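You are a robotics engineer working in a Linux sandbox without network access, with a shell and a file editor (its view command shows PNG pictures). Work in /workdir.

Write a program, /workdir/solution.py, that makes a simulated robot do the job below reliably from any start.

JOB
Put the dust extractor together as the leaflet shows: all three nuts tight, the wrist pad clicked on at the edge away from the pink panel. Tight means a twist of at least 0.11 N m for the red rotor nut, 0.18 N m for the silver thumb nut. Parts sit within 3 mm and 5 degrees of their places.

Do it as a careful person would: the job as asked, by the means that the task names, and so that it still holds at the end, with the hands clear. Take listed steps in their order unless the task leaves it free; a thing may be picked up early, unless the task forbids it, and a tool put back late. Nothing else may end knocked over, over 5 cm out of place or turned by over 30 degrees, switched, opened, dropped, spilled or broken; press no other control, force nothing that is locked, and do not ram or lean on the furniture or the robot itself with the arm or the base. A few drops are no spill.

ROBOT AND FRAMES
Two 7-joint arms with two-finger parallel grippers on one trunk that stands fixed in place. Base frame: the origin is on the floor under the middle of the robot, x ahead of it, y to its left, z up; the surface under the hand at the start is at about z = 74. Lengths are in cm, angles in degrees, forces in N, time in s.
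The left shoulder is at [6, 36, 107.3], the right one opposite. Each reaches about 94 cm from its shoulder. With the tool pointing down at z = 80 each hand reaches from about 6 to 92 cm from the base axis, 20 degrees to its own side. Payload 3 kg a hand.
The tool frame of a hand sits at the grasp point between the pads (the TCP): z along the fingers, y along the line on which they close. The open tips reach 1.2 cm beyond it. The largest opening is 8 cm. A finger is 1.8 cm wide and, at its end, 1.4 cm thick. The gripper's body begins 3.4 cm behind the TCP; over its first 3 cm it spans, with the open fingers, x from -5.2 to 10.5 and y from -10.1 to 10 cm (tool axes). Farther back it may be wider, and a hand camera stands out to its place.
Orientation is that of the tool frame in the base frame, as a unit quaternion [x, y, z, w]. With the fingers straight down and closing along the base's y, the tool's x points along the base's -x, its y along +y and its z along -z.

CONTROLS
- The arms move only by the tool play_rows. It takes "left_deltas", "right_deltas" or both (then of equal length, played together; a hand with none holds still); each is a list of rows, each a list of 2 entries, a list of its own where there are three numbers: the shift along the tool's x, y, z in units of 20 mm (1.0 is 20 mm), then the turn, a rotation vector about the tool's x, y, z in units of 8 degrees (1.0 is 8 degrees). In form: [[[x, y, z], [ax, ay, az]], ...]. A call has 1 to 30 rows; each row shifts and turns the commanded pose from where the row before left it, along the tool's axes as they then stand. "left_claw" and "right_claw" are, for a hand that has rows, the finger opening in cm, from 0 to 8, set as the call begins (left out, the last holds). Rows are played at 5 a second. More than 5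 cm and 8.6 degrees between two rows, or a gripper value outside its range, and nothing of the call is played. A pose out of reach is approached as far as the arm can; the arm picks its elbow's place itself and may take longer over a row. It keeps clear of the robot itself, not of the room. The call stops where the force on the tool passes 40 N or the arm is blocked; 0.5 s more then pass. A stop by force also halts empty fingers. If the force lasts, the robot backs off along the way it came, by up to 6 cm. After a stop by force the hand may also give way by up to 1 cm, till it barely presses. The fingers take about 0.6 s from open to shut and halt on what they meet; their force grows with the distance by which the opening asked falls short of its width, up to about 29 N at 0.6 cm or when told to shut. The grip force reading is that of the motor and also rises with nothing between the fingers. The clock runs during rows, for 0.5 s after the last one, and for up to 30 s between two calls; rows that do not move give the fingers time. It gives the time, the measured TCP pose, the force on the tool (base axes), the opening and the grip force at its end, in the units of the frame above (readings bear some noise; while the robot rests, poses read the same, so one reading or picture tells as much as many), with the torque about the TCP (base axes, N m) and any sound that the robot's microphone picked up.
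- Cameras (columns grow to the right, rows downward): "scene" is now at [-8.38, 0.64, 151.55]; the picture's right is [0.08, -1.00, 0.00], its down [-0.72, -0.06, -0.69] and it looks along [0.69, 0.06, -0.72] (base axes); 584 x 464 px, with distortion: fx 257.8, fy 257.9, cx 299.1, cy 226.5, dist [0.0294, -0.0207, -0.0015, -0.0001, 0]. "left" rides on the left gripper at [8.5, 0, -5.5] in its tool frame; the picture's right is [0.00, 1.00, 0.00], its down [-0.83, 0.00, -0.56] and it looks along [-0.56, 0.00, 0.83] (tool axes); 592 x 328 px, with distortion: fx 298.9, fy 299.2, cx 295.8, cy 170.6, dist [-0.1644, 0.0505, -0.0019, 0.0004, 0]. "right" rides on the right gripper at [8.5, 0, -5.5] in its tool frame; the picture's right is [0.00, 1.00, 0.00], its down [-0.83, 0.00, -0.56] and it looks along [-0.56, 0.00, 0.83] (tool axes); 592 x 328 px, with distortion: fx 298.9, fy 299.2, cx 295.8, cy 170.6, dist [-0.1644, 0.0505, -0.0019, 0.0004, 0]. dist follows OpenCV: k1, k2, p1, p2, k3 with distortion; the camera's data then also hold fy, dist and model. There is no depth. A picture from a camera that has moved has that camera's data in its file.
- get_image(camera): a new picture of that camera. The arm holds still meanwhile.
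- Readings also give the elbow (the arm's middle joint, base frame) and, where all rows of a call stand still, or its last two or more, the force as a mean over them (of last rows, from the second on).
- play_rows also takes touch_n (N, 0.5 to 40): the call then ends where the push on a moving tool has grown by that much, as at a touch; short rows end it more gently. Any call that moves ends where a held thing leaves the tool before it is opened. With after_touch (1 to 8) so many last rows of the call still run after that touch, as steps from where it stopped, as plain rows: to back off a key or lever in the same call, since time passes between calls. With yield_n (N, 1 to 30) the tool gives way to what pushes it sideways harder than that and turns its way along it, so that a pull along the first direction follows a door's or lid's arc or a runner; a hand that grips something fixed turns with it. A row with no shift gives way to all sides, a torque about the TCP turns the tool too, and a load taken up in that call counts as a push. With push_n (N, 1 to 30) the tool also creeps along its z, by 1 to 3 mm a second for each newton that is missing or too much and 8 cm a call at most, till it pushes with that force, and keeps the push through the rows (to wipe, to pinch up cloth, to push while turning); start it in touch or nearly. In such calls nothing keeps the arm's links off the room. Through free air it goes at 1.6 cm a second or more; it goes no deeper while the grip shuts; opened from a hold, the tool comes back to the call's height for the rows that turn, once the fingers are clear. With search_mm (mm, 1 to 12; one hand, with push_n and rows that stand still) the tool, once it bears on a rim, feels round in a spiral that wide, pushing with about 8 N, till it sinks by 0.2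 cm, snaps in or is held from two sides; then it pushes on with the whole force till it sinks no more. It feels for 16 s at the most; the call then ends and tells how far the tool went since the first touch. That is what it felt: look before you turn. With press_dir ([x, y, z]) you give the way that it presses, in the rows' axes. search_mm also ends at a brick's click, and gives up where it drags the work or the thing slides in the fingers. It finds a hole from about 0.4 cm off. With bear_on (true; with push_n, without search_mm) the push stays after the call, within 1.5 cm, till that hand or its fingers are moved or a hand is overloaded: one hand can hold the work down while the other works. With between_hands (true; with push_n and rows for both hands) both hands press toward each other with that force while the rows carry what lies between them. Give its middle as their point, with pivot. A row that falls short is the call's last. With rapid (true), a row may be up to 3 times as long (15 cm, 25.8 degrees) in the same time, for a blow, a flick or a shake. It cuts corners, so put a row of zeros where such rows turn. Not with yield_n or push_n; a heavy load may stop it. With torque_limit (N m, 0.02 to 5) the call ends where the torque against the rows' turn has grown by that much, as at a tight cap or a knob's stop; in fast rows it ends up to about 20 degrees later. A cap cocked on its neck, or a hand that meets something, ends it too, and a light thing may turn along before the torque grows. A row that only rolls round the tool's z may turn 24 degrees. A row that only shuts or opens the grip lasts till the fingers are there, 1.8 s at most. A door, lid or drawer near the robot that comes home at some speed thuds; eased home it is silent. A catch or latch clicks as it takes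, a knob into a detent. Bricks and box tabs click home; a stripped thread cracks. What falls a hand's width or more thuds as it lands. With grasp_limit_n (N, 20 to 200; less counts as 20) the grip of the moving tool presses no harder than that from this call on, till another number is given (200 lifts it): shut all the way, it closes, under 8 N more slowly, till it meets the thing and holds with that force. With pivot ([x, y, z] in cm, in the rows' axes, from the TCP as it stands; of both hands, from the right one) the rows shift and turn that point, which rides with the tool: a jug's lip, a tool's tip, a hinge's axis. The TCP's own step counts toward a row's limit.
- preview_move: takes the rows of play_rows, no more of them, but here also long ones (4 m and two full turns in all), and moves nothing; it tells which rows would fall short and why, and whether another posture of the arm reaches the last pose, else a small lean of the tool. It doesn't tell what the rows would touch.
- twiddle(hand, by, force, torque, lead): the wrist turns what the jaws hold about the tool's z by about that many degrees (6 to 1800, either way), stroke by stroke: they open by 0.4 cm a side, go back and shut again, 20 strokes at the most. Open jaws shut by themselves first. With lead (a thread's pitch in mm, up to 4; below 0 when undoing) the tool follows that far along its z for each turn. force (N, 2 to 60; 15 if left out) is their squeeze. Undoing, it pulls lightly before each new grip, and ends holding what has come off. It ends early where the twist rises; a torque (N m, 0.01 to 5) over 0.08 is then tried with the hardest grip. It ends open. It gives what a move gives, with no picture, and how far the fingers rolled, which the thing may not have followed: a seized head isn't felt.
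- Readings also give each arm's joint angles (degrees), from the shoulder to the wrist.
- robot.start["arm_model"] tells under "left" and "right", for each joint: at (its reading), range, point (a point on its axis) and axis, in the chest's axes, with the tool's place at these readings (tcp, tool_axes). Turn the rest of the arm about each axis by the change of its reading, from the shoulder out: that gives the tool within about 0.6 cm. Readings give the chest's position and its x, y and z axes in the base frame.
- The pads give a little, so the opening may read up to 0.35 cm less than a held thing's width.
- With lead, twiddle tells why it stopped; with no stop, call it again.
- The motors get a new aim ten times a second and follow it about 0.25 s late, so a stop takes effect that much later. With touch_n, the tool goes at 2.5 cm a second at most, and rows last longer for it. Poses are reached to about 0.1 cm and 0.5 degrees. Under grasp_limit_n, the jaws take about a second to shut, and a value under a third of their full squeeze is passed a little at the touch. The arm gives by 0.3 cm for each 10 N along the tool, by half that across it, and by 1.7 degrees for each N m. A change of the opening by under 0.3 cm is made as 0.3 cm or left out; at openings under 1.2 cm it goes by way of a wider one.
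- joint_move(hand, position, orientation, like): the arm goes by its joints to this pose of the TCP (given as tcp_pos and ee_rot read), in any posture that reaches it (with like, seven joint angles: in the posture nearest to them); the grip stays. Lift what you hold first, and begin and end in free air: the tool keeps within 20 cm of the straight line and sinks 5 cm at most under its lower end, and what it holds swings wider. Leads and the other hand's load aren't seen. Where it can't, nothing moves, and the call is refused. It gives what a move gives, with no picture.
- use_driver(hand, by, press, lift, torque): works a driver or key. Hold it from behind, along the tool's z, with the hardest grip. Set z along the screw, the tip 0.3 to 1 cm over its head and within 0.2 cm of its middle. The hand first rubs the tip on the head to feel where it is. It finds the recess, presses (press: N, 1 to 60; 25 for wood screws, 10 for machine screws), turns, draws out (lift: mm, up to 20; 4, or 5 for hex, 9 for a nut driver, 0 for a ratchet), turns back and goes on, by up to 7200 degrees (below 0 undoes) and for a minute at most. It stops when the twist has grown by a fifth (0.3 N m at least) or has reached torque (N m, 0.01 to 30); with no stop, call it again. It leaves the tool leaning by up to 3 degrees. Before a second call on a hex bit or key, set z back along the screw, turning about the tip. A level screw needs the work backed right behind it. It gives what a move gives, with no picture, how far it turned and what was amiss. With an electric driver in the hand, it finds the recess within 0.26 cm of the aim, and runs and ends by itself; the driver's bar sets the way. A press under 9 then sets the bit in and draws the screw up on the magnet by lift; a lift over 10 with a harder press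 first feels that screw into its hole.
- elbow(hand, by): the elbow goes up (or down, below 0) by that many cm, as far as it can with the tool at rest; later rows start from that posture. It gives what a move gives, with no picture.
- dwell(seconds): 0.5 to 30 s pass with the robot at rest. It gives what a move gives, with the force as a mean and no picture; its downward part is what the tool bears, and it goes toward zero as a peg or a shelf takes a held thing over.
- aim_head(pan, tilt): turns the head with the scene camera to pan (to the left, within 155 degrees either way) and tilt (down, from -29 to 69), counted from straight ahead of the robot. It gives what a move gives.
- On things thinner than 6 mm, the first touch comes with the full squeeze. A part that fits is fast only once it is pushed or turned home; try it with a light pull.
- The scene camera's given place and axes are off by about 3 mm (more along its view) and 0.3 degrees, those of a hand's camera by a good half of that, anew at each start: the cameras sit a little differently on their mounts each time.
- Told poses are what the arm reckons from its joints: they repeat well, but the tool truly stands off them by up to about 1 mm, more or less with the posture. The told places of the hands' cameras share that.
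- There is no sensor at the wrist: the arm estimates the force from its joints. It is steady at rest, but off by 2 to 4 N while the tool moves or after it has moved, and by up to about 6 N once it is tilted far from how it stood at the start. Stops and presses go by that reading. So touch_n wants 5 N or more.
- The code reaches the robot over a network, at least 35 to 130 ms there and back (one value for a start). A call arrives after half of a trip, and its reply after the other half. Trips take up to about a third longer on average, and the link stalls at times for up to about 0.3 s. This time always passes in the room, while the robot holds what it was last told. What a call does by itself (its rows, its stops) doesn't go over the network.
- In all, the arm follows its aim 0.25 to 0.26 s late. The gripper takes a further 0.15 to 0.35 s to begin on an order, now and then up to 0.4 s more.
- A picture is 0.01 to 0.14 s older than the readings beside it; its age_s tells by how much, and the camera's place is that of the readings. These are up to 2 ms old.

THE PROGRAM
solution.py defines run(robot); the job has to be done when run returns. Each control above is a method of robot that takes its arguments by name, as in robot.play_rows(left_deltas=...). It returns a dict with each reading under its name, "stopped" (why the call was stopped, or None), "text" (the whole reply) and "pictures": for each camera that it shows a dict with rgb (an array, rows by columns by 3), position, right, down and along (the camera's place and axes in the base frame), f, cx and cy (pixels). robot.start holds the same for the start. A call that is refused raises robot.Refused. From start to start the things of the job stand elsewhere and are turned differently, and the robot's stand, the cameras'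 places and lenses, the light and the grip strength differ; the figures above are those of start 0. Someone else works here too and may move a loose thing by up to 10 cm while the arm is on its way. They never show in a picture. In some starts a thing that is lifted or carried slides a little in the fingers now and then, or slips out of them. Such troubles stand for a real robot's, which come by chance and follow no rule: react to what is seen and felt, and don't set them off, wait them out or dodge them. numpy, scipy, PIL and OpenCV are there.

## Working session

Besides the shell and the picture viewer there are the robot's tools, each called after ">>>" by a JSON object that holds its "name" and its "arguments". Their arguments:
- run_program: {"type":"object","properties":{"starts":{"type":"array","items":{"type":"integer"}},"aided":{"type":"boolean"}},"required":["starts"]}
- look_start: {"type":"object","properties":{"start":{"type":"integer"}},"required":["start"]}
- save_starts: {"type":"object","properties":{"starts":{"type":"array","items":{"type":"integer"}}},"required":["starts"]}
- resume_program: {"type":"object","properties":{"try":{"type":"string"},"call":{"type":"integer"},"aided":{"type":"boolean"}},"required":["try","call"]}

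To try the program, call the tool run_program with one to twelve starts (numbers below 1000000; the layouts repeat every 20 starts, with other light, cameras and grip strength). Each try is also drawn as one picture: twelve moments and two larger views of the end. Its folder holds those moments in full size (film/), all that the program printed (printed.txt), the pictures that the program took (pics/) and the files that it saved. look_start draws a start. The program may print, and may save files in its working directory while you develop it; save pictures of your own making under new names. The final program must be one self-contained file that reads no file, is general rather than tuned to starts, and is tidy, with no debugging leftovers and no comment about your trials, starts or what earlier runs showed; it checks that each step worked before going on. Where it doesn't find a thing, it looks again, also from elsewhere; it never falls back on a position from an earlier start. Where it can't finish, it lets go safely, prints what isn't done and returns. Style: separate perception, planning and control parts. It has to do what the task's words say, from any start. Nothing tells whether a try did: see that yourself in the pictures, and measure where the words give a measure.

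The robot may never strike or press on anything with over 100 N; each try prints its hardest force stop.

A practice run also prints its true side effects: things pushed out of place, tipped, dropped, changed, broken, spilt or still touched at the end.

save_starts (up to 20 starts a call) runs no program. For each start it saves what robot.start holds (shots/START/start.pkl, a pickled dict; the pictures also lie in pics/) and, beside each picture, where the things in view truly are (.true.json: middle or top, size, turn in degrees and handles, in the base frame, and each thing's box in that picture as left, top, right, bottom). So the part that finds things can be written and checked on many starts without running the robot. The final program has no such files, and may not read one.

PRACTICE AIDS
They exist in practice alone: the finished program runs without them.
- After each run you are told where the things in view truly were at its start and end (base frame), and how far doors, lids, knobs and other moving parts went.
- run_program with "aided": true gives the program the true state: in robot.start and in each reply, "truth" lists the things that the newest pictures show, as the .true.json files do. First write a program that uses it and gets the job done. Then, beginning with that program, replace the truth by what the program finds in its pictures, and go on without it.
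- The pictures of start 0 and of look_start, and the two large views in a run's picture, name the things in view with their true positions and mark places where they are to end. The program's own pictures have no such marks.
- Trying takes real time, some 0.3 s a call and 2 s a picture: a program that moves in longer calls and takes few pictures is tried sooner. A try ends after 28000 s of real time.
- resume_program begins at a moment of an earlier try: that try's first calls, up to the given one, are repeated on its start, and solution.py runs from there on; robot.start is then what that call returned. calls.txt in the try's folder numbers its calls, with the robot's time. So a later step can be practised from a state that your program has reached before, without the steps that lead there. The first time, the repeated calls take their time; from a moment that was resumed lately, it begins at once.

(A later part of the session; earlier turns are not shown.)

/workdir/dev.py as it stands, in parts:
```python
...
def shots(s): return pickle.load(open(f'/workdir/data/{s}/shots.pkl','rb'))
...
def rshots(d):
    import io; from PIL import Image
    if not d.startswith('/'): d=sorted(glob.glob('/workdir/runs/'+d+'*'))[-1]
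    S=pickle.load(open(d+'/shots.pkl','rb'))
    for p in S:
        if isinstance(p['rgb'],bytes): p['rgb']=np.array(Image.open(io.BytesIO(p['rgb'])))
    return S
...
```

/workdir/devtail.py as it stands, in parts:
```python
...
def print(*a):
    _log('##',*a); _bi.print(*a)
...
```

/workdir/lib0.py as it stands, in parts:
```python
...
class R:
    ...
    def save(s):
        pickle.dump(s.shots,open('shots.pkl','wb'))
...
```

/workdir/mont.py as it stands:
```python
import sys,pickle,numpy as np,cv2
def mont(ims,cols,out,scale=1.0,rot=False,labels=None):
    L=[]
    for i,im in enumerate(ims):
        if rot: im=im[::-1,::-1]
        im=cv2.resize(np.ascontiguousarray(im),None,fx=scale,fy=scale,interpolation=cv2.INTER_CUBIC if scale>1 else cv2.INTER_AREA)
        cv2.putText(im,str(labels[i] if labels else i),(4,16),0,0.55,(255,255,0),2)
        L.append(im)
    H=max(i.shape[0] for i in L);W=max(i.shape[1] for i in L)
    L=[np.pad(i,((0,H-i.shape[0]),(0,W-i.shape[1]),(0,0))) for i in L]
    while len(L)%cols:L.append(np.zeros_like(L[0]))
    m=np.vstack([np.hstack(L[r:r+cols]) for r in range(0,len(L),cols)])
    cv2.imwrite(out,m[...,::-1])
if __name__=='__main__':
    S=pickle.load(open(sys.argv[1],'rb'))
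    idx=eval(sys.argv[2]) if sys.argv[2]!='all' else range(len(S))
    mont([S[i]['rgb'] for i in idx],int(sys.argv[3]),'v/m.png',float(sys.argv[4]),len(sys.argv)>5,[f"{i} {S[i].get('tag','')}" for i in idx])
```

```bash
cd /workdir && ls runs | tail -20; sed -n '/complete red nut/,$p' runs/017_start12/log.txt | cut -c1-230 | head -130
```

```text
013_start7
013_start8
013_start9
014_start10
014_start11
014_start12
014_start13
014_start14
014_start15
014_start16
014_start17
014_start18
014_start19
015_start11
015_start5
016_start12
017_start12
017_start5
018_start12
019_start12
 125.2 > complete red nut call 71
 125.2 > make_room red nut call 71
 125.2    slide_plan None 
 129.1       c72 l 11 {'claw': 4.0} p [44.56, 32.39, 89.03] h-0.1 F [0.6, -1.0, 0.4] Mz -0.05 w 3.99 0.0 j7 -0.9 ey 33.32 
 129.1    shot 21 approach red nut
 129.1    find red nut 0.77(47.55 32.41 74.73 y0.0 t1.0) 
 130.5       c74 l 2  p [47.53, 32.41, 89.06] h0.3 F [0.0, -0.1, -0.8] Mz -0.09 w 3.99 0.0 j7 3.9 ey 34.6 
 132.0       c75 l 4  p [47.57, 32.4, 81.54] h-0.2 F [1.1, 0.6, 0.0] Mz 0.03 w 3.99 0.1 j7 16.9 ey 38.3 
 132.0    shot 22 approach red nut
 132.0   approach (47.47 32.43 74.86 y-0.0 t1.0) T[47.6 32.5 74.8 y-90 t0] heading 0
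 133.4       c77 l 2 {'claw': 4.0} p [47.51, 32.36, 81.76] h-0.3 F [1.4, -0.2, -0.4] Mz -0.08 w 3.99 0.0 j7 16.4 ey 38.19 
 134.6       c78 l 3  p [47.41, 32.43, 78.65] h0.3 F [1.1, -0.8, -0.2] Mz 0.09 w 3.99 0.0 j7 23.6 ey 39.29 
 135.6       c79 l 2  p [47.53, 32.42, 78.78] h0.3 F [0.4, -0.2, -0.5] Mz 0.05 w 3.99 0.1 j7 24.8 ey 39.11 
 136.7       c80 l 2  p [47.48, 32.44, 78.69] h-0.2 F [0.8, -0.7, -0.3] Mz 0.02 w 3.99 0.0 j7 23.5 ey 39.29 
 138.9       c81 l 8 {'touch_n': 6.0} p [47.5, 32.45, 76.26] h-0.2 F [1.4, -0.7, -0.6] Mz 0.09 w 3.99 0.1 j7 27.1 ey 39.28 
 140.2       c82 l 1 {'claw': 0} p [47.5, 32.45, 76.26] h-0.2 F [1.5, -0.6, -0.5] Mz 0.09 w 2.42 36.3 j7 27.1 ey 39.28 
 141.8       c83 l 5  p [47.5, 32.42, 77.69] h-0.2 F [0.0, 0.7, -0.4] Mz -0.2 w 2.42 35.6 j7 25.1 ey 39.3 
 143.5       c84 l 5  p [47.43, 32.42, 85.74] h-0.3 F [0.5, -0.4, -0.2] Mz -0.15 w 2.42 36.0 j7 8.1 ey 36.41 
 147.5       c85 l 17  p [62.96, -1.83, 85.72] h-33.1 F [0.1, 0.0, 0.8] Mz -0.01 w 2.42 36.3 j7 17.0 ey 28.6 
 147.5    shot 23 aim red nut
 147.5    track_held red nut (62.94 -1.81 84.32 y-33.1 t0.7) 0.73 d[0.03 0.   0.05] T[63.1 -1.8 84.3 y-123 t0] 
 147.5    track_level housing (62.80 -1.96 74.01 y6.6 t0.0) 0.94 n161 moved 0.01 T[62.9 -1.9 74.0 y7 t0] 
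 149.2       c87 l 4  p [62.86, -2.0, 80.53] h-33.1 F [0.0, -0.2, 0.2] Mz 0.08 w 2.42 36.0 j7 18.5 ey 28.01 
 150.2       c88 l 2  p [62.88, -2.02, 80.53] h-33.6 F [-0.5, -0.4, 1.0] Mz 0.06 w 2.42 36.1 j7 18.2 ey 27.89 
 151.3       c89 l 2  p [62.88, -2.02, 80.54] h-33.6 F [-0.3, -0.3, 1.2] Mz 0.06 w 2.42 36.0 j7 18.2 ey 27.89 
 153.1       c90 l 8 {'touch_n': 6.0} p [62.81, -1.92, 79.76] h-33.6 F [0.6, 1.2, -1.0] Mz -0.1 w 2.42 36.3 j7 18.2 ey 27.91 ['stopped in row 6 (left hand): the force on the tool changed by as much as was asked']
 158.5       c91 l 3 {'push_n': 8, 'search_mm': 4} p [62.79, -1.91, 79.38] h-33.0 F [0.3, -0.2, 0.1] Mz 0.07 w 2.42 36.3 j7 18.6 ey 27.8 ['the left tool went since the first touch: [0.0, 0.0, 0.0]', 'stopped in row 3 (left hand): 
 159.8       c92 l 4 {'touch_n': 6.0} p [62.79, -1.91, 79.38] h-33.0 F [0.8, -0.3, 0.1] Mz 0.07 w 2.42 35.8 j7 18.5 ey 27.8 ['stopped in row 3 (left hand): the force on the tool changed by as much as was asked']
 159.8   inserted at (62.75 -1.89 77.98 y-33.0 t0.2)
 161.0       c93 l 1 {'claw': 3.28} p [62.8, -1.91, 79.37] h-33.0 F [0.7, -0.1, 0.4] Mz 0.07 w 3.29 0.1 j7 18.5 ey 27.8 
 162.9       c94 l 6  p [62.8, -1.87, 79.35] h61.8 F [0.1, -0.1, 0.1] Mz -0.02 w 3.29 0.1 j7 103.5 ey 23.4 
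 164.3       c95 l 1 {'claw': 2.23} p [62.81, -1.91, 79.36] h61.6 F [0.7, 0.1, 2.5] Mz 0.01 w 2.42 17.1 j7 103.4 ey 23.39 
 166.1       c96 l 6  p [62.78, -1.92, 79.34] h-48.6 F [3.6, -1.7, 1.6] Mz -0.02 w 2.42 17.2 j7 4.9 ey 28.4 
 167.7       c97 l 1 {'claw': 3.28} p [62.7, -1.96, 79.26] h-48.7 F [1.2, 0.9, -0.1] Mz 0.03 w 3.33 0.1 j7 4.7 ey 28.4 
 169.5       c98 l 6  p [62.85, -1.82, 79.29] h62.3 F [0.9, -0.1, -0.1] Mz -0.01 w 3.33 0.0 j7 103.6 ey 23.3 
 171.0       c99 l 1 {'claw': 2.23} p [62.8, -1.8, 79.24] h61.8 F [1.0, -1.2, -0.2] Mz 0.05 w 2.42 17.5 j7 103.4 ey 23.3 
 173.7       c100 l 6  p [62.72, -1.98, 79.19] h-48.5 F [1.8, 0.1, -0.9] Mz 0.07 w 2.42 16.9 j7 4.7 ey 28.2 
 176.0       c101 l 1 {'claw': 3.28} p [62.72, -1.94, 79.2] h-48.4 F [1.6, 0.7, -0.5] Mz 0.13 w 3.33 0.1 j7 4.6 ey 28.2 
 177.8       c102 l 6  p [62.84, -1.83, 79.35] h62.3 F [0.8, 0.9, 0.3] Mz -0.01 w 3.33 0.0 j7 103.8 ey 23.61 
 179.4       c103 l 1 {'claw': 2.23} p [62.76, -1.84, 79.35] h61.8 F [0.1, -0.8, -0.4] Mz -0.03 w 2.38 17.8 j7 103.6 ey 23.61 
 181.3       c104 l 6  p [62.76, -1.98, 79.32] h-48.8 F [1.3, -3.2, 1.3] Mz 0.01 w 2.38 18.0 j7 4.9 ey 28.39 
 182.5       c105 l 1 {'claw': 3.28} p [62.76, -1.86, 79.19] h-48.3 F [1.3, -0.4, -0.2] Mz 0.07 w 3.29 0.1 j7 5.3 ey 28.51 
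 184.3       c106 l 6  p [62.75, -1.9, 79.31] h61.7 F [1.1, -0.5, -0.3] Mz -0.09 w 3.29 0.2 j7 103.8 ey 23.49 
 185.8       c107 l 1 {'claw': 2.23} p [62.71, -1.91, 79.27] h61.3 F [0.1, -0.4, 0.0] Mz -0.09 w 2.42 21.3 j7 103.6 ey 23.5 
 187.7       c108 l 6  p [62.73, -1.93, 79.24] h-48.4 F [1.5, -3.1, 1.7] Mz 0.0 w 2.42 21.3 j7 5.1 ey 28.4 
 188.9       c109 l 1 {'claw': 3.28} p [62.72, -1.84, 79.13] h-48.4 F [0.0, -0.4, -0.4] Mz 0.07 w 3.33 0.2 j7 5.1 ey 28.4 
 190.8       c110 l 6  p [62.87, -1.93, 79.18] h62.1 F [0.7, 0.3, 0.5] Mz -0.06 w 3.33 0.0 j7 104.1 ey 23.39 
 192.3       c111 l 1 {'claw': 2.23} p [62.77, -1.9, 79.17] h61.8 F [-2.8, 1.8, 1.4] Mz -0.08 w 2.42 17.4 j7 103.6 ey 23.5 
 194.2       c112 l 6  p [62.77, -1.95, 79.16] h-48.5 F [0.8, 0.8, 0.4] Mz 0.07 w 2.42 17.2 j7 5.2 ey 28.39 
 195.4       c113 l 1 {'claw': 3.28} p [62.77, -1.97, 79.17] h-48.5 F [1.4, 0.3, 0.4] Mz 0.09 w 3.33 0.1 j7 5.2 ey 28.41 
 197.2       c114 l 6  p [62.84, -1.82, 79.16] h62.2 F [0.1, -0.8, 0.4] Mz -0.08 w 3.33 0.1 j7 103.4 ey 23.5 
 198.3       c115 l 1 {'claw': 2.23} p [62.78, -1.83, 79.18] h61.8 F [0.5, -0.4, -0.1] Mz -0.03 w 2.38 18.2 j7 103.2 ey 23.5 
 200.1       c116 l 6  p [62.72, -1.99, 79.17] h-48.9 F [0.6, -2.3, -0.4] Mz 0.03 w 2.38 17.8 j7 5.1 ey 28.49 
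 201.7       c117 l 1 {'claw': 3.28} p [62.73, -1.87, 79.16] h-48.5 F [0.9, 0.6, -0.4] Mz 0.05 w 3.29 0.0 j7 5.4 ey 28.59 
 203.5       c118 l 6  p [62.77, -1.92, 79.15] h62.1 F [1.1, 0.4, -0.3] Mz -0.02 w 3.29 0.2 j7 104.2 ey 23.51 
 205.1       c119 l 1 {'claw': 2.23} p [62.68, -1.86, 79.1] h61.6 F [-3.1, 0.3, 0.2] Mz 0.09 w 2.42 17.5 j7 103.7 ey 23.49 
 207.0       c120 l 6  p [62.7, -1.93, 79.07] h-48.7 F [-3.3, -1.0, 0.4] Mz -0.06 w 2.42 17.5 j7 4.7 ey 28.3 
 208.6       c121 l 1 {'claw': 3.28} p [62.71, -1.92, 79.08] h-48.8 F [0.9, -0.6, 0.2] Mz -0.07 w 3.33 0.0 j7 4.7 ey 28.3 
 210.5       c122 l 6  p [62.94, -1.91, 79.12] h62.4 F [0.7, 0.2, 0.3] Mz -0.06 w 3.33 0.1 j7 103.4 ey 23.29 
 211.7       c123 l 1 {'claw': 2.23} p [62.77, -1.88, 79.15] h62.1 F [-1.4, 1.2, 0.3] Mz 0.04 w 2.42 17.2 j7 103.3 ey 23.29 
 213.5       c124 l 6  p [62.78, -1.99, 79.12] h-48.6 F [0.6, -2.2, 1.1] Mz -0.04 w 2.42 16.8 j7 4.4 ey 28.01 
 214.8       c125 l 1 {'claw': 3.28} p [62.88, -1.87, 79.04] h-48.5 F [-0.9, -1.3, -0.8] Mz 0.06 w 3.22 0.1 j7 4.4 ey 27.99 
 216.6       c126 l 6  p [62.67, -1.89, 79.15] h62.0 F [0.0, -0.4, -0.6] Mz 0.02 w 3.22 0.1 j7 102.8 ey 23.1 
 218.1       c127 l 1 {'claw': 2.23} p [62.7, -1.93, 79.11] h61.7 F [1.7, -1.9, 0.1] Mz 0.03 w 2.38 17.2 j7 102.4 ey 23.1 
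 219.9       c128 l 6  p [62.71, -1.91, 79.07] h-48.5 F [-2.2, -2.8, 2.9] Mz -0.05 w 2.38 17.6 j7 5.0 ey 28.3 
 222.3       c129 l 1 {'claw': 3.28} p [62.71, -1.91, 79.08] h-48.4 F [0.4, -0.2, -0.5] Mz -0.02 w 3.29 0.1 j7 5.1 ey 28.3 
 224.2       c130 l 6  p [62.81, -1.82, 78.92] h62.0 F [0.0, -0.6, -1.3] Mz 0.02 w 3.29 0.1 j7 103.4 ey 23.31 
 225.7       c131 l 1 {'claw': 2.23} p [62.77, -1.81, 78.91] h61.8 F [1.4, 0.0, 0.8] Mz 0.08 w 2.42 17.7 j7 103.3 ey 23.31 
 227.7       c132 l 6  p [62.64, -2.04, 78.92] h-48.9 F [-0.6, -2.0, -0.2] Mz 0.09 w 2.42 17.7 j7 4.3 ey 28.1 
 229.0       c133 l 1 {'claw': 3.28} p [62.77, -1.94, 79.05] h-48.5 F [0.7, -0.8, -0.1] Mz 0.0 w 3.33 0.1 j7 4.5 ey 28.12 
 230.8       c134 l 6  p [62.78, -1.85, 79.0] h62.1 F [0.3, 0.2, -0.7] Mz 0.01 w 3.33 0.1 j7 103.1 ey 23.0 
 232.1       c135 l 1 {'claw': 2.23} p [62.69, -1.77, 78.93] h61.8 F [-2.9, 2.2, 0.0] Mz 0.02 w 2.45 17.3 j7 102.8 ey 23.1 
 233.9       c136 l 6  p [62.68, -2.09, 78.89] h-49.0 F [-1.7, -2.4, -0.2] Mz -0.01 w 2.45 17.2 j7 4.6 ey 28.2 
 235.2       c137 l 1 {'claw': 3.28} p [62.81, -2.0, 79.01] h-48.5 F [1.1, -0.9, 0.6] Mz -0.02 w 3.25 0.0 j7 4.8 ey 28.2 
 237.1       c138 l 6  p [62.79, -1.88, 78.97] h61.8 F [0.5, 0.1, -0.8] Mz 0.01 w 3.25 0.1 j7 103.2 ey 23.29 
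 238.6       c139 l 1 {'claw': 2.23} p [62.68, -1.85, 78.94] h61.6 F [-1.1, 0.2, -0.6] Mz -0.01 w 2.38 17.3 j7 103.1 ey 23.29 
 240.4       c140 l 6  p [62.71, -2.07, 78.93] h-49.0 F [-1.4, -4.1, -0.6] Mz 0.13 w 2.38 17.0 j7 4.2 ey 28.08 
 242.1       c141 l 1 {'claw': 3.28} p [62.72, -2.07, 78.94] h-49.0 F [1.5, -0.1, -0.8] Mz 0.13 w 3.29 0.2 j7 4.1 ey 28.08 
 243.9       c142 l 6  p [62.81, -1.72, 78.99] h62.7 F [0.0, -0.8, -0.3] Mz 0.01 w 3.29 0.0 j7 103.3 ey 23.11 
 244.9       c143 l 1 {'claw': 2.23} p [62.79, -1.67, 78.96] h62.2 F [-1.5, 0.0, 0.5] Mz 0.01 w 2.42 17.1 j7 103.0 ey 23.2 
 246.8       c144 l 6  p [62.74, -2.15, 78.93] h-48.6 F [1.6, -4.7, -0.8] Mz -0.09 w 2.42 17.1 j7 4.6 ey 28.0 
 248.4       c145 l 1 {'claw': 3.28} p [62.74, -2.15, 78.93] h-48.7 F [0.9, 0.1, -0.8] Mz -0.11 w 3.33 0.0 j7 4.6 ey 28.0 
 250.3       c146 l 6  p [62.86, -1.61, 78.89] h62.4 F [0.1, 0.7, -0.1] Mz -0.11 w 3.33 0.0 j7 103.3 ey 23.28 
 251.7       c147 l 1 {'claw': 2.23} p [62.79, -1.63, 78.88] h62.0 F [1.4, -1.0, -0.3] Mz -0.08 w 2.45 17.3 j7 103.0 ey 23.28 
 253.7       c148 l 6  p [62.65, -2.18, 78.87] h-48.5 F [-0.7, -3.0, -0.1] Mz 0.09 w 2.45 16.9 j7 4.8 ey 27.89 
 254.9       c149 l 1 {'claw': 3.28} p [62.77, -1.95, 78.87] h-48.7 F [0.5, -0.8, 0.4] Mz 0.04 w 3.25 0.2 j7 4.5 ey 28.0 
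 256.9       c150 l 6  p [62.74, -1.83, 78.9] h62.4 F [0.1, -0.2, -0.5] Mz -0.05 w 3.25 0.0 j7 103.1 ey 23.11 
 258.3       c151 l 1 {'claw': 2.23} p [62.6, -1.83, 78.87] h61.8 F [-5.3, 0.8, 1.4] Mz 0.0 w 2.38 17.6 j7 102.8 ey 22.99 
 260.2       c152 l 6  p [62.67, -2.04, 78.83] h-48.4 F [-3.6, -0.8, 0.5] Mz -0.01 w 2.38 17.6 j7 4.5 ey 27.93 
 261.8       c153 l 1 {'claw': 3.28} p [62.67, -2.04, 78.83] h-48.4 F [1.1, -0.3, -0.2] Mz 0.01 w 3.29 0.0 j7 4.4 ey 27.93 
 263.7       c154 l 6  p [62.97, -1.78, 78.97] h62.3 F [0.8, -0.7, -1.3] Mz -0.01 w 3.29 0.0 j7 102.5 ey 23.0 
 265.1       c155 l 1 {'claw': 2.23} p [62.85, -1.7, 78.85] h61.8 F [-3.6, 2.8, 0.5] Mz 0.1 w 2.45 17.5 j7 102.2 ey 23.0 
 267.0       c156 l 6  p [62.78, -2.2, 78.84] h-49.0 F [0.5, -4.1, -0.5] Mz 0.02 w 2.42 17.5 j7 3.8 ey 27.81 
 268.9       c157 l 1 {'claw': 3.28} p [62.77, -2.21, 78.84] h-49.3 F [0.9, -0.4, -0.2] Mz 0.03 w 3.22 0.2 j7 3.7 ey 27.81 
 271.5       c158 l 6  p [62.86, -1.62, 78.79] h62.3 F [-0.2, 0.2, -0.5] Mz -0.04 w 3.22 0.0 j7 102.7 ey 22.81 
 272.8       c159 l 1 {'claw': 2.23} p [62.78, -1.56, 78.77] h62.3 F [-2.4, 0.7, 1.1] Mz -0.06 w 2.45 17.0 j7 102.6 ey 22.81 
 274.6       c160 l 6  p [62.66, -2.17, 78.76] h-48.4 F [-0.9, -6.4, 0.3] Mz 0.01 w 2.42 18.0 j7 4.2 ey 27.82 
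 276.9       c161 l 1 {'claw': 3.28} p [62.66, -2.18, 78.86] h-48.3 F [0.7, 0.4, 1.3] Mz -0.04 w 3.22 0.0 j7 4.2 ey 27.71 
 278.7       c162 l 6  p [62.91, -1.66, 78.81] h62.0 F [1.4, -0.7, -0.4] Mz -0.12 w 3.22 0.0 j7 102.0 ey 22.9 
 280.1       c163 l 1 {'claw': 2.23} p [62.75, -1.62, 78.74] h61.5 F [-6.2, 0.9, 1.7] Mz -0.14 w 2.42 17.7 j7 101.7 ey 22.9 
 281.9       c164 l 6  p [62.74, -2.06, 78.76] h-48.8 F [-2.1, -4.2, 0.5] Mz 0.02 w 2.38 21.2 j7 3.8 ey 27.81 
 283.6       c165 l 1 {'claw': 3.28} p [62.75, -2.05, 78.77] h-48.9 F [-0.2, 0.1, 0.3] Mz -0.01 w 3.29 0.1 j7 3.6 ey 27.81 
 285.6       c166 l 6  p [62.95, -1.74, 78.85] h62.5 F [0.4, -2.0, -0.6] Mz -0.05 w 3.29 0.0 j7 102.5 ey 22.81 
 286.6       c167 l 1 {'claw': 2.23} p [62.83, -1.64, 78.75] h62.3 F [-2.6, 2.7, -0.7] Mz 0.06 w 2.42 17.6 j7 102.4 ey 22.81 
 288.6       c168 l 6  p [62.78, -2.15, 78.74] h-48.4 F [1.3, -3.1, 0.0] Mz 0.03 w 2.42 17.8 j7 4.3 ey 27.61 
 289.9       c169 l 1 {'claw': 3.28} p [62.79, -1.93, 78.75] h-48.3 F [1.4, -0.1, 0.3] Mz 0.0 w 3.29 0.1 j7 4.3 ey 27.7 
 291.9       c170 l 6  p [62.83, -1.91, 78.75] h61.8 F [-0.2, -0.1, -0.8] Mz 0.04 w 3.29 0.0 j7 101.4 ey 22.8 
 293.3       c171 l 1 {'claw': 2.23} p [62.7, -1.84, 78.7] h61.7 F [-3.3, 3.0, -1.0] Mz 0.0 w 2.45 17.4 j7 101.6 ey 22.72 
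 295.3       c172 l 6  p [62.74, -2.07, 78.71] h-48.4 F [-1.6, -1.8, -1.2] Mz 0.1 w 2.45 17.4 j7 3.9 ey 27.6 
 296.6       c173 l 1 {'claw': 3.28} p [62.86, -1.95, 78.82] h-48.5 F [0.1, -0.6, -0.2] Mz -0.04 w 3.25 0.0 j7 3.7 ey 27.7 
 298.4       c174 l 6  p [62.75, -1.95, 78.68] h62.1 F [0.7, -1.1, -0.7] Mz -0.09 w 3.25 0.0 j7 102.0 ey 22.5 
 299.7       c175 l 1 {'claw': 0} p [62.7, -1.93, 78.65] h61.6 F [-1.9, 0.6, -0.3] Mz -0.07 w 2.34 35.3 j7 101.6 ey 22.6 
 300.9       c176 l 3  p [62.7, -1.93, 78.65] h56.1 F [0.1, -0.3, 0.5] Mz -0.06 w 2.34 36.0 j7 96.6 ey 22.81 
 302.1       c177 l 3  p [62.71, -1.93, 78.64] h49.8 F [1.5, -1.3, -0.1] Mz -0.05 w 2.34 36.4 j7 90.9 ey 23.22 
 303.4       c178 l 3  p [62.71, -1.93, 78.64] h44.2 F [0.1, -0.3, 1.3] Mz 0.04 w 2.34 36.4 j7 85.9 ey 23.4 
 304.6       c179 l 3  p [62.73, -1.93, 78.64] h38.1 F [2.9, -1.7, -1.2] Mz 0.21 w 2.34 36.7 j7 80.5 ey 23.61 
 305.9       c180 l 3  p [62.71, -1.95, 78.65] h32.3 F [1.2, -1.2, -0.2] Mz 0.23 w 2.38 35.9 j7 76.3 ey 24.2 
 307.1       c181 l 3  p [62.75, -1.93, 78.65] h26.1 F [0.7, -0.6, -0.4] Mz 0.13 w 2.42 36.3 j7 70.8 ey 24.39 
 308.4       c182 l 1 {'claw': 3.28} p [62.75, -1.93, 78.65] h25.7 F [0.5, 0.0, -0.3] Mz -0.09 w 3.29 0.0 j7 70.3 ey 24.51 
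 308.4   twist 0.320
 309.8       c183 l 1 {'claw': 4.0} p [62.75, -1.93, 78.65] h25.7 F [0.6, -0.1, -0.4] Mz -0.09 w 3.99 0.0 j7 70.3 ey 24.51 
 311.8       c184 l 7  p [62.7, -1.9, 90.01] h25.5 F [0.2, -0.4, 0.1] Mz -0.16 w 3.99 0.1 j7 67.9 ey 26.09 
 314.2       c185 l 9 {'claw': 6.0} p [62.79, -1.88, 90.95] h-33.7 F [0.1, -0.2, -0.5] Mz -0.07 w 5.98 0.1 j7 13.2 ey 28.4 
 314.2    shot 24 is_seated red nut
 314.2   seated False T[62.7 -1.9 77.3 y-124 t0] T[62.7 -1.9 74.0 y5 t0]
 314.2 ## red nut: it is not seen on its seat
 314.2 > let_go call 186
 315.7       c187 l 1 {'claw': 7.48} p [62.79, -1.89, 90.96] h-33.6 F [0.1, -0.1, -0.3] Mz -0.08 w 7.49 0.1 j7 13.3 ey 28.4 
 316.7       c188 l 2  p [62.78, -1.85, 91.97] h-33.6 F [1.5, 0.4, -0.8] Mz -0.06 w 7.49 0.0 j7 13.0 ey 28.5 
 316.7 > survey call 188
```

```bash
cd /workdir && export OMP_NUM_THREADS=1 OPENBLAS_NUM_THREADS=1 && cat > t11.py <<'E'
from dev import *
from PIL import Image
ims=[]
for d in ('017_start12','017_start5'):
    S=rshots(d)
    for i,p in enumerate(S):
        if p['tag'].startswith('is_seated'):
            print(d,i,p['tag'])
            if len(ims)<4 and (i==[j for j,q in enumerate(S) if q['tag']==p['tag']][0]):
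                ims.append(cv2.resize(p['rgb'],None,fx=1.3,fy=1.3)[::-1,::-1])
Image.fromarray(np.vstack([np.hstack(ims[:2]),np.hstack(ims[2:4])])).save('v/a.png')
E
python3 t11.py
```

```text
017_start12 20 is_seated rotor
017_start12 24 is_seated red nut
017_start12 34 is_seated red nut
017_start12 42 is_seated red nut
017_start12 52 is_seated red nut
017_start12 60 is_seated red nut
017_start12 70 is_seated red nut
017_start12 78 is_seated red nut
017_start5 20 is_seated rotor
017_start5 24 is_seated red nut
017_start5 34 is_seated red nut
017_start5 42 is_seated red nut
017_start5 52 is_seated red nut
017_start5 60 is_seated red nut
017_start5 70 is_seated red nut
017_start5 78 is_seated red nut
```

View /workdir/v/a.png

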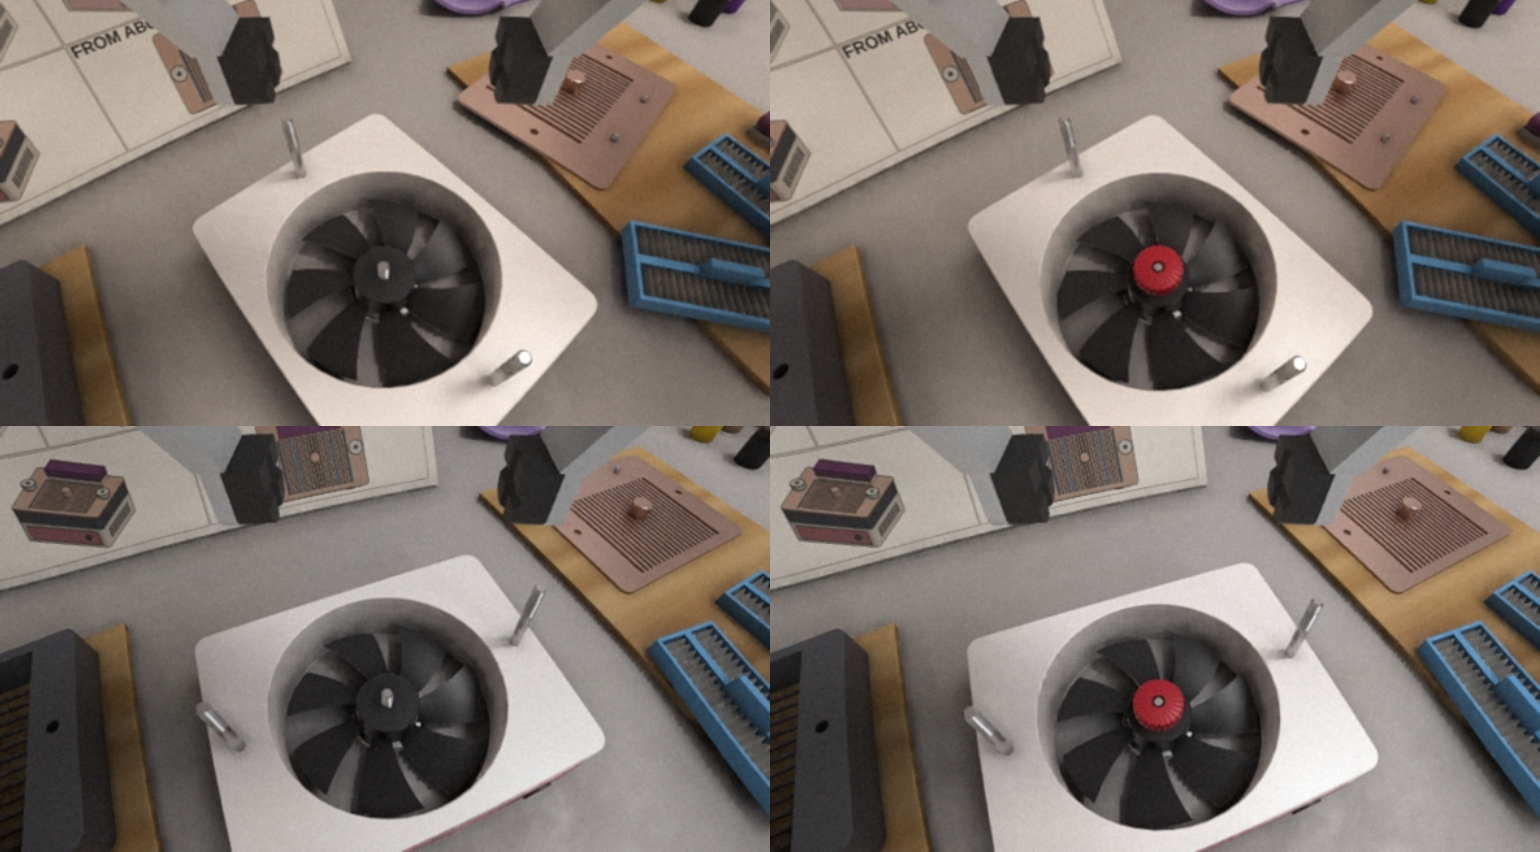

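```bash
cd /workdir && grep -rhoE "[^.;]*; the commanded[^\"]{0,200}" runs/*/printed.txt runs/*/log.txt runs/*/calls.txt 2>/dev/null | sed 's/[0-9.]\+/N/g' | sort | uniq -c | sort -rn | head; ls runs/017_start12; head -5 runs/017_start12/calls.txt; cat x1.py; cat runs/019_start12/log.txt | cut -c1-200 | tail -40
```

```text
      9 N stopped in row N (left hand): the force on the tool changed by as much as was asked; the commanded pose now lies on the row's line, as far along as the tool got
      5 N ['stops so far: N, the hardest at N N', 'stopped in row N (left hand): the torque grew by the amount asked; the commanded pose is now the measured one']
      3 N stopped in row N (left hand): the arm was blocked; the commanded pose is now the measured one
      3 N ['stops so far: N, the hardest at N N', 'stopped in row N (left hand): the force on the tool passed its limit at N N (the readings are from after the stop); the commanded pose is now the measured one']
      2 N]', 'stopped in row N (left hand): it sank and bears again, or is held from two sides; the commanded pose is now the measured one']
      2 N stopped in row N (left hand): the arm was blocked (forearm on something outside); the commanded pose is now the measured one
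      1 N ['stopped in row N (left hand): the torque grew by the amount asked; the commanded pose is now the measured one']
      1 N ["stopped in row N (left hand): the force on the tool changed by as much as was asked; the commanded pose now lies on the row's line, as far along as the tool got
calls.txt
film
film.png
log.txt
pics
printed.txt
shots.pkl
solution.py
1 2.2 s play_rows
2 3.6 s play_rows
3 3.8 s get_image
4 5.5 s play_rows
5 5.6 s get_image
def run(robot):
    A=Assembler(robot); L,R=A.hands['left'],A.hands['right']; _ST['R']=L.readings
    p=L.pose.p.copy(); L.grip(4.0)
    def spin(self,p,heading,rate,still):
        turn=self.heading-heading; count=int(abs(turn)/rate)+1
        self.play([row_between(self.pose, hand_pose(p, self.heading))]+[[[0,0,0],[0,0,turn/count/8]]]*count+[STILL]*still)
    for z,rate,still in ((79.4,23.5,0),(78.7,23.5,0),(78.7,23.5,2),(78.7,12,0),(88,23.5,0)):
        L.go(hand_pose([*p[:2],z],L.heading),1.0); out=[]
        for i in range(8):
            h=(62,-48)[i%2]; spin(L,[*p[:2],z],h,rate,still); out.append((np.round(L.pose.p-[*p[:2],z],2).tolist(),round(float(L.heading-h),1)))
            L.grip(4.0+0.4*(i%2))
        _log('H',z,rate,still,out,_truth('housing'))
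 256.1       c50 l 1 {'claw': 4.0} p [62.85, -1.86, 78.72] h61.8 F [-0.4, 0.2, -0.8] Mz -0.05 w 4.03 0.0 j7 104.0 ey 23.49 
 258.4       c51 l 8  p [62.76, -1.9, 78.66] h-48.0 F [1.1, -0.2, -0.6] Mz 0.07 w 4.03 0.1 j7 5.9 ey 28.39 
 259.7       c52 l 1 {'claw': 4.4} p [62.76, -1.9, 78.66] h-48.0 F [1.2, -0.2, -0.5] Mz 0.06 w 4.44 0.2 j7 5.9 ey 28.39 
 259.7 H 78.7 23.5 2 [([-0.01, -0.02, -0.02], 0.0), ([-0.01, 0.02, -0.01], 0.2), ([0.08, 0.04, -0.05], 0.2), ([0.01, -0.08, 0.07], -0.2), ([-0.02, 0.0, -0.04], 0.3), ([0.01, 0.04, 0.0], -0.0), ([0.0, 
 261.5       c53 l 2  p [62.86, -1.82, 78.78] h-48.0 F [1.1, -0.1, -0.9] Mz 0.04 w 4.44 0.0 j7 5.8 ey 28.51 
 265.1       c54 l 11  p [62.85, -1.85, 78.63] h61.8 F [0.6, 0.8, 0.2] Mz 0.11 w 4.44 0.1 j7 103.6 ey 23.49 
 266.3       c55 l 1 {'claw': 4.0} p [62.85, -1.85, 78.62] h61.8 F [0.5, 0.8, 0.1] Mz 0.11 w 4.03 0.0 j7 103.6 ey 23.49 
 269.1       c56 l 11  p [62.82, -1.88, 78.7] h-48.0 F [0.1, 0.0, -0.2] Mz -0.05 w 4.03 0.0 j7 5.9 ey 28.42 
 270.5       c57 l 1 {'claw': 4.4} p [62.82, -1.87, 78.69] h-47.8 F [0.3, 0.2, -0.3] Mz -0.06 w 4.44 0.1 j7 6.1 ey 28.42 
 273.4       c58 l 11  p [62.81, -1.88, 78.78] h62.1 F [1.3, -0.8, 0.3] Mz -0.03 w 4.44 0.1 j7 103.9 ey 23.29 
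 274.4       c59 l 1 {'claw': 4.0} p [62.8, -1.88, 78.76] h62.0 F [0.4, -0.8, -0.3] Mz 0.06 w 4.03 0.0 j7 103.8 ey 23.39 
 277.2       c60 l 11  p [62.85, -1.87, 78.68] h-48.3 F [-0.4, 0.7, -0.1] Mz -0.03 w 4.03 0.1 j7 5.7 ey 28.5 
 278.6       c61 l 1 {'claw': 4.4} p [62.85, -1.87, 78.68] h-48.2 F [-0.3, 0.6, 0.5] Mz -0.04 w 4.44 0.2 j7 5.8 ey 28.5 
 281.4       c62 l 11  p [62.81, -1.84, 78.67] h62.4 F [1.0, -0.4, -1.1] Mz -0.01 w 4.44 0.2 j7 104.1 ey 23.51 
 282.5       c63 l 1 {'claw': 4.0} p [62.81, -1.83, 78.67] h62.3 F [0.9, -0.8, -0.9] Mz 0.01 w 4.03 0.0 j7 104.0 ey 23.51 
 285.3       c64 l 11  p [62.82, -1.89, 78.75] h-48.2 F [0.5, -0.4, 0.0] Mz 0.0 w 4.03 0.0 j7 6.1 ey 28.51 
 286.6       c65 l 1 {'claw': 4.4} p [62.82, -1.89, 78.75] h-48.0 F [0.3, -0.7, 0.6] Mz -0.01 w 4.44 0.0 j7 6.3 ey 28.51 
 289.4       c66 l 11  p [62.85, -1.87, 78.64] h62.3 F [0.7, -1.0, -0.5] Mz 0.01 w 4.44 0.1 j7 103.9 ey 23.51 
 290.5       c67 l 1 {'claw': 4.0} p [62.86, -1.83, 78.63] h62.1 F [1.8, -1.0, 0.0] Mz 0.02 w 4.03 0.0 j7 103.7 ey 23.51 
 293.3       c68 l 11  p [62.8, -1.84, 78.75] h-48.7 F [0.7, -0.6, 0.6] Mz 0.0 w 4.03 0.0 j7 5.8 ey 28.6 
 294.7       c69 l 1 {'claw': 4.4} p [62.82, -1.83, 78.73] h-48.4 F [0.4, -1.3, 0.1] Mz 0.0 w 4.44 0.0 j7 5.9 ey 28.6 
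 294.7 H 78.7 12 0 [([0.02, 0.01, -0.07], -0.2), ([-0.01, -0.02, 0.0], -0.0), ([-0.02, -0.02, 0.08], 0.1), ([0.02, -0.01, -0.02], -0.3), ([-0.02, 0.02, -0.03], 0.4), ([-0.01, -0.03, 0.05], -0.2), ([0.
 297.5       c70 l 11  p [62.81, -1.88, 88.08] h-48.4 F [1.1, 0.4, -0.6] Mz -0.05 w 4.44 0.1 j7 2.8 ey 29.7 
 299.4       c71 l 6  p [62.88, -1.79, 87.96] h62.5 F [0.5, -0.4, -1.1] Mz -0.01 w 4.44 0.1 j7 104.9 ey 25.82 
 300.4       c72 l 1 {'claw': 4.0} p [62.85, -1.85, 87.95] h62.4 F [1.5, -0.1, -1.1] Mz -0.03 w 4.03 0.0 j7 104.8 ey 25.82 
 302.2       c73 l 6  p [62.76, -1.93, 88.01] h-48.7 F [-0.1, -0.4, -0.3] Mz -0.06 w 4.03 0.0 j7 3.0 ey 29.81 
 303.6       c74 l 1 {'claw': 4.4} p [62.79, -1.84, 87.99] h-48.4 F [1.5, 0.3, -0.3] Mz -0.1 w 4.44 0.0 j7 3.2 ey 29.8 
 305.4       c75 l 6  p [62.9, -1.85, 88.06] h62.5 F [-0.1, -0.7, -0.8] Mz -0.09 w 4.44 0.0 j7 104.2 ey 25.6 
 306.7       c76 l 1 {'claw': 4.0} p [62.89, -1.86, 88.02] h62.3 F [1.4, 0.3, 0.6] Mz -0.02 w 4.03 0.0 j7 103.9 ey 25.6 
 308.5       c77 l 6  p [62.78, -1.95, 88.0] h-48.7 F [1.3, -0.3, -0.4] Mz 0.05 w 4.03 0.1 j7 3.2 ey 29.79 
 309.9       c78 l 1 {'claw': 4.4} p [62.82, -1.89, 87.97] h-47.9 F [1.1, -0.7, -0.6] Mz 0.03 w 4.44 0.0 j7 3.9 ey 29.79 
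 311.7       c79 l 6  p [62.86, -1.84, 87.99] h62.3 F [-1.0, 0.1, 0.5] Mz -0.11 w 4.44 0.2 j7 104.6 ey 25.69 
 312.7       c80 l 1 {'claw': 4.0} p [62.83, -1.88, 87.98] h61.8 F [-0.2, -0.8, -0.8] Mz -0.14 w 4.03 0.0 j7 104.3 ey 25.69 
 314.7       c81 l 6  p [62.79, -1.79, 87.99] h-48.2 F [0.6, 0.2, 0.7] Mz 0.01 w 4.03 0.0 j7 3.6 ey 29.92 
 316.0       c82 l 1 {'claw': 4.4} p [62.77, -1.79, 88.02] h-48.2 F [0.4, 0.3, 0.4] Mz 0.03 w 4.44 0.0 j7 3.6 ey 29.91 
 317.9       c83 l 6  p [62.85, -1.86, 88.05] h62.5 F [0.3, -0.8, -0.6] Mz -0.17 w 4.44 0.0 j7 104.6 ey 25.71 
 319.1       c84 l 1 {'claw': 4.0} p [62.85, -1.88, 88.01] h62.1 F [1.0, 0.0, 0.2] Mz -0.11 w 4.03 0.2 j7 104.3 ey 25.69 
 321.0       c85 l 6  p [62.85, -1.9, 88.05] h-48.3 F [0.4, -1.1, -0.2] Mz 0.0 w 4.03 0.0 j7 3.5 ey 29.8 
 322.3       c86 l 1 {'claw': 4.4} p [62.88, -1.87, 88.03] h-47.9 F [1.0, -0.6, 0.2] Mz -0.01 w 4.44 0.0 j7 3.8 ey 29.82 
 322.3 H 88 23.5 0 [([0.05, 0.07, -0.04], 0.5), ([-0.07, -0.07, 0.01], -0.7), ([0.07, 0.01, 0.06], 0.5), ([-0.05, -0.09, 0.0], -0.7), ([0.03, 0.02, -0.01], 0.3), ([-0.04, 0.07, -0.01], -0.2), ([0.02, 
```

```bash
cd /workdir && cat t6.py; cat shp.py | head -30; python3 - <<'E'
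from dev import *
S=shots(3)
print([(p['cam'][0],p.get('tag')) for p in S])
print(S[0]['state']['left_ee_rot'],S[5]['state']['left_ee_rot'])
E
grep -h "claw': 0}" runs/01[5-7]*/log.txt | awk '{for(i=1;i<=NF;i++) if($i=="w") print $(i+1),$(i+2)}' | sort | uniq -c | head -20
```

```text
from shp import *
import time
K={'extractor housing':HOUSING,'extractor rotor':ROTOR,'red rotor nut':RED_NUT,'silver thumb nut':SILVER_NUT,'filter frame':FRAME,'filter cartridge':CARTRIDGE,'extractor grille':GRILLE,'wrist pad':PAD,'rotor board':BOARDS[0],'filter board':BOARDS[1]}
names=sys.argv[1].split(','); M=mounts()
for name,kind in K.items():
    if not any(n in name for n in names): continue
    t0=time.time(); rows=[]; fps=[]
    for s in range(20):
        S=shots(s); T=named(things(s),name); res=[]
        for idx in ((0,2),(1,3)):
            V=[mkview(S[i],M[s,S[i]['cam']]) for i in idx]
            res+=find(kind,V,74.0) if kind is HOUSING or kind in BOARDS else find(kind,V,74.8,0.8)
        res=distinct(res)
        for t in T:
            yw=t['yaw']+(90 if kind in BOARDS else 0)
            hit=[r for r in res if np.linalg.norm(r[1].centre[:2]-t['centre'][:2])<0.9 and (not kind.period or abs(nearest_angle(r[1].pose.yaw-yw,0,kind.period))<5)]
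            if hit:
                m,p=hit[0]; rows.append((round(m,2),s,round(np.linalg.norm(p.centre[:2]-t['centre'][:2]),2),round(p.pose.tilt),t['tilt']))
            else: rows.append((0,s,0,0,t['tilt']))
        for m,p in res:
            if all(np.linalg.norm(p.centre[:2]-t['centre'][:2])>0.9 for t in T): fps.append((round(m,2),s,np.round(p.pose.p,0).tolist()))
    print(name,'%.1fs/start'%((time.time()-t0)/20),'median',np.median([r[0] for r in rows]),'maxerr',max(r[2] for r in rows),'tilterr',max(abs(r[3]-r[4]) for r in rows if r[0]))
    print('  worst',[tuple(map(float,r)) for r in sorted(rows)[:5]]); print('  false',[(float(a),b,c) for a,b,c in sorted(fps)[::-1][:4]])
from dev import *
def mounts():
    return {k:Pose(*v) for k,v in pickle.load(open('/workdir/mounts.pkl','rb')).items()}
def shape_fit(build,x0,inst,slack,mount_slack=None,iters=(4,3,2,2),sx=0.3):
    """inst: list of [pose0,views]; returns params"""
    names=list(x0); x=np.array([x0[n] for n in names],float); k=len(x)
    poses=[i[0] for i in inst]; told=[[v.camera for v in i[1]] for i in inst]
    for reach in iters:
        B=lambda x:build(**dict(zip(names,x)))
        e=B(x); de=[B(x+1e-4*np.eye(k)[j]) for j in range(k)]
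        A=np.eye(k)/sx**2*1e-2; b=np.zeros(k)
        for n,(p0,V) in enumerate(inst):
            for v,c in zip(V,told[n]): v.camera=c
            p=poses[n]=fit(e,p0,V,slack,(6,4,3,2,2),mount_slack=mount_slack)
            sl=np.r_[slack,mount_slack or np.full(6,1e-5)]
            m=told[n][0].inverse()@V[0].camera
            ch=np.r_[p.p-p0.p,rotation_vector(p.R@p0.R.T),m.p,rotation_vector(m.R)]
            pl=e.placed(p); J=[];r=[];w=[]
            for v in V:
                t=v.camera.p-pl.point; f1=(pl.face1*t).sum(1)>0; f2=(pl.face2*t).sum(1)>0
                vis=np.where(pl.smooth,f1!=f2,f1|f2); vis&=v.sees(v.project(pl.point))
                off,cl,sp=edge_equations(v,pl,p.p,reach)
                if len(off)==0: continue
                push=sp[:,:3]
                Js=np.stack([((p.apply(d.point)-pl.point)[vis]*push).sum(1)*1e4 if len(d.point)==len(e.point) else 0*off for d in de],1)
                J.append(np.hstack([Js,sp]));r.append(off);w.append(cl/(1+(off/(0.35*reach))**2))
            if not J: continue
            J=np.vstack(J);r=np.concatenate(r);w=np.concatenate(w)
            N=J.T@(J*w[:,None]);g=J.T@(w*r); N[k:,k:]+=np.diag(sl**-2); g[k:]-=ch/sl**2
            S=np.linalg.solve(N[k:,k:],N[k:,:k])
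[('l', 'survey'), ('r', 'survey'), ('l', 'survey'), ('r', 'survey'), ('s', 'survey'), ('l', 'calib'), ('l', 'calib'), ('l', 'calib'), ('l', 'calib'), ('r', 'calib'), ('r', 'calib'), ('r', 'calib'), ('r', 'calib'), ('l', 'extractor rotor A'), ('l', 'extractor rotor B'), ('l', 'red rotor nut A'), ('l', 'red rotor nut B'), ('l', 'silver thumb nut A'), ('l', 'silver thumb nut B'), ('l', 'silver thumb nut A'), ('l', 'silver thumb nut B'), ('l', 'filter frame A'), ('l', 'filter frame B'), ('r', 'filter cartridge A'), ('r', 'filter cartridge B'), ('r', 'filter cartridge A'), ('r', 'filter cartridge B'), ('r', 'wrist pad A'), ('r', 'wrist pad B'), ('r', 'extractor grille A'), ('r', 'extractor grille B')]
[0.002, 0.978, 0.004, -0.207] [0.003, 1.0, 0.0, 0.0]
      1 0.56 35.9
      1 0.56 41.2
      1 2.34 35.3
      1 2.39 40.4
      1 2.39 40.6
      1 2.42 36.3
      1 3.29 36.0
      1 3.29 41.1
```

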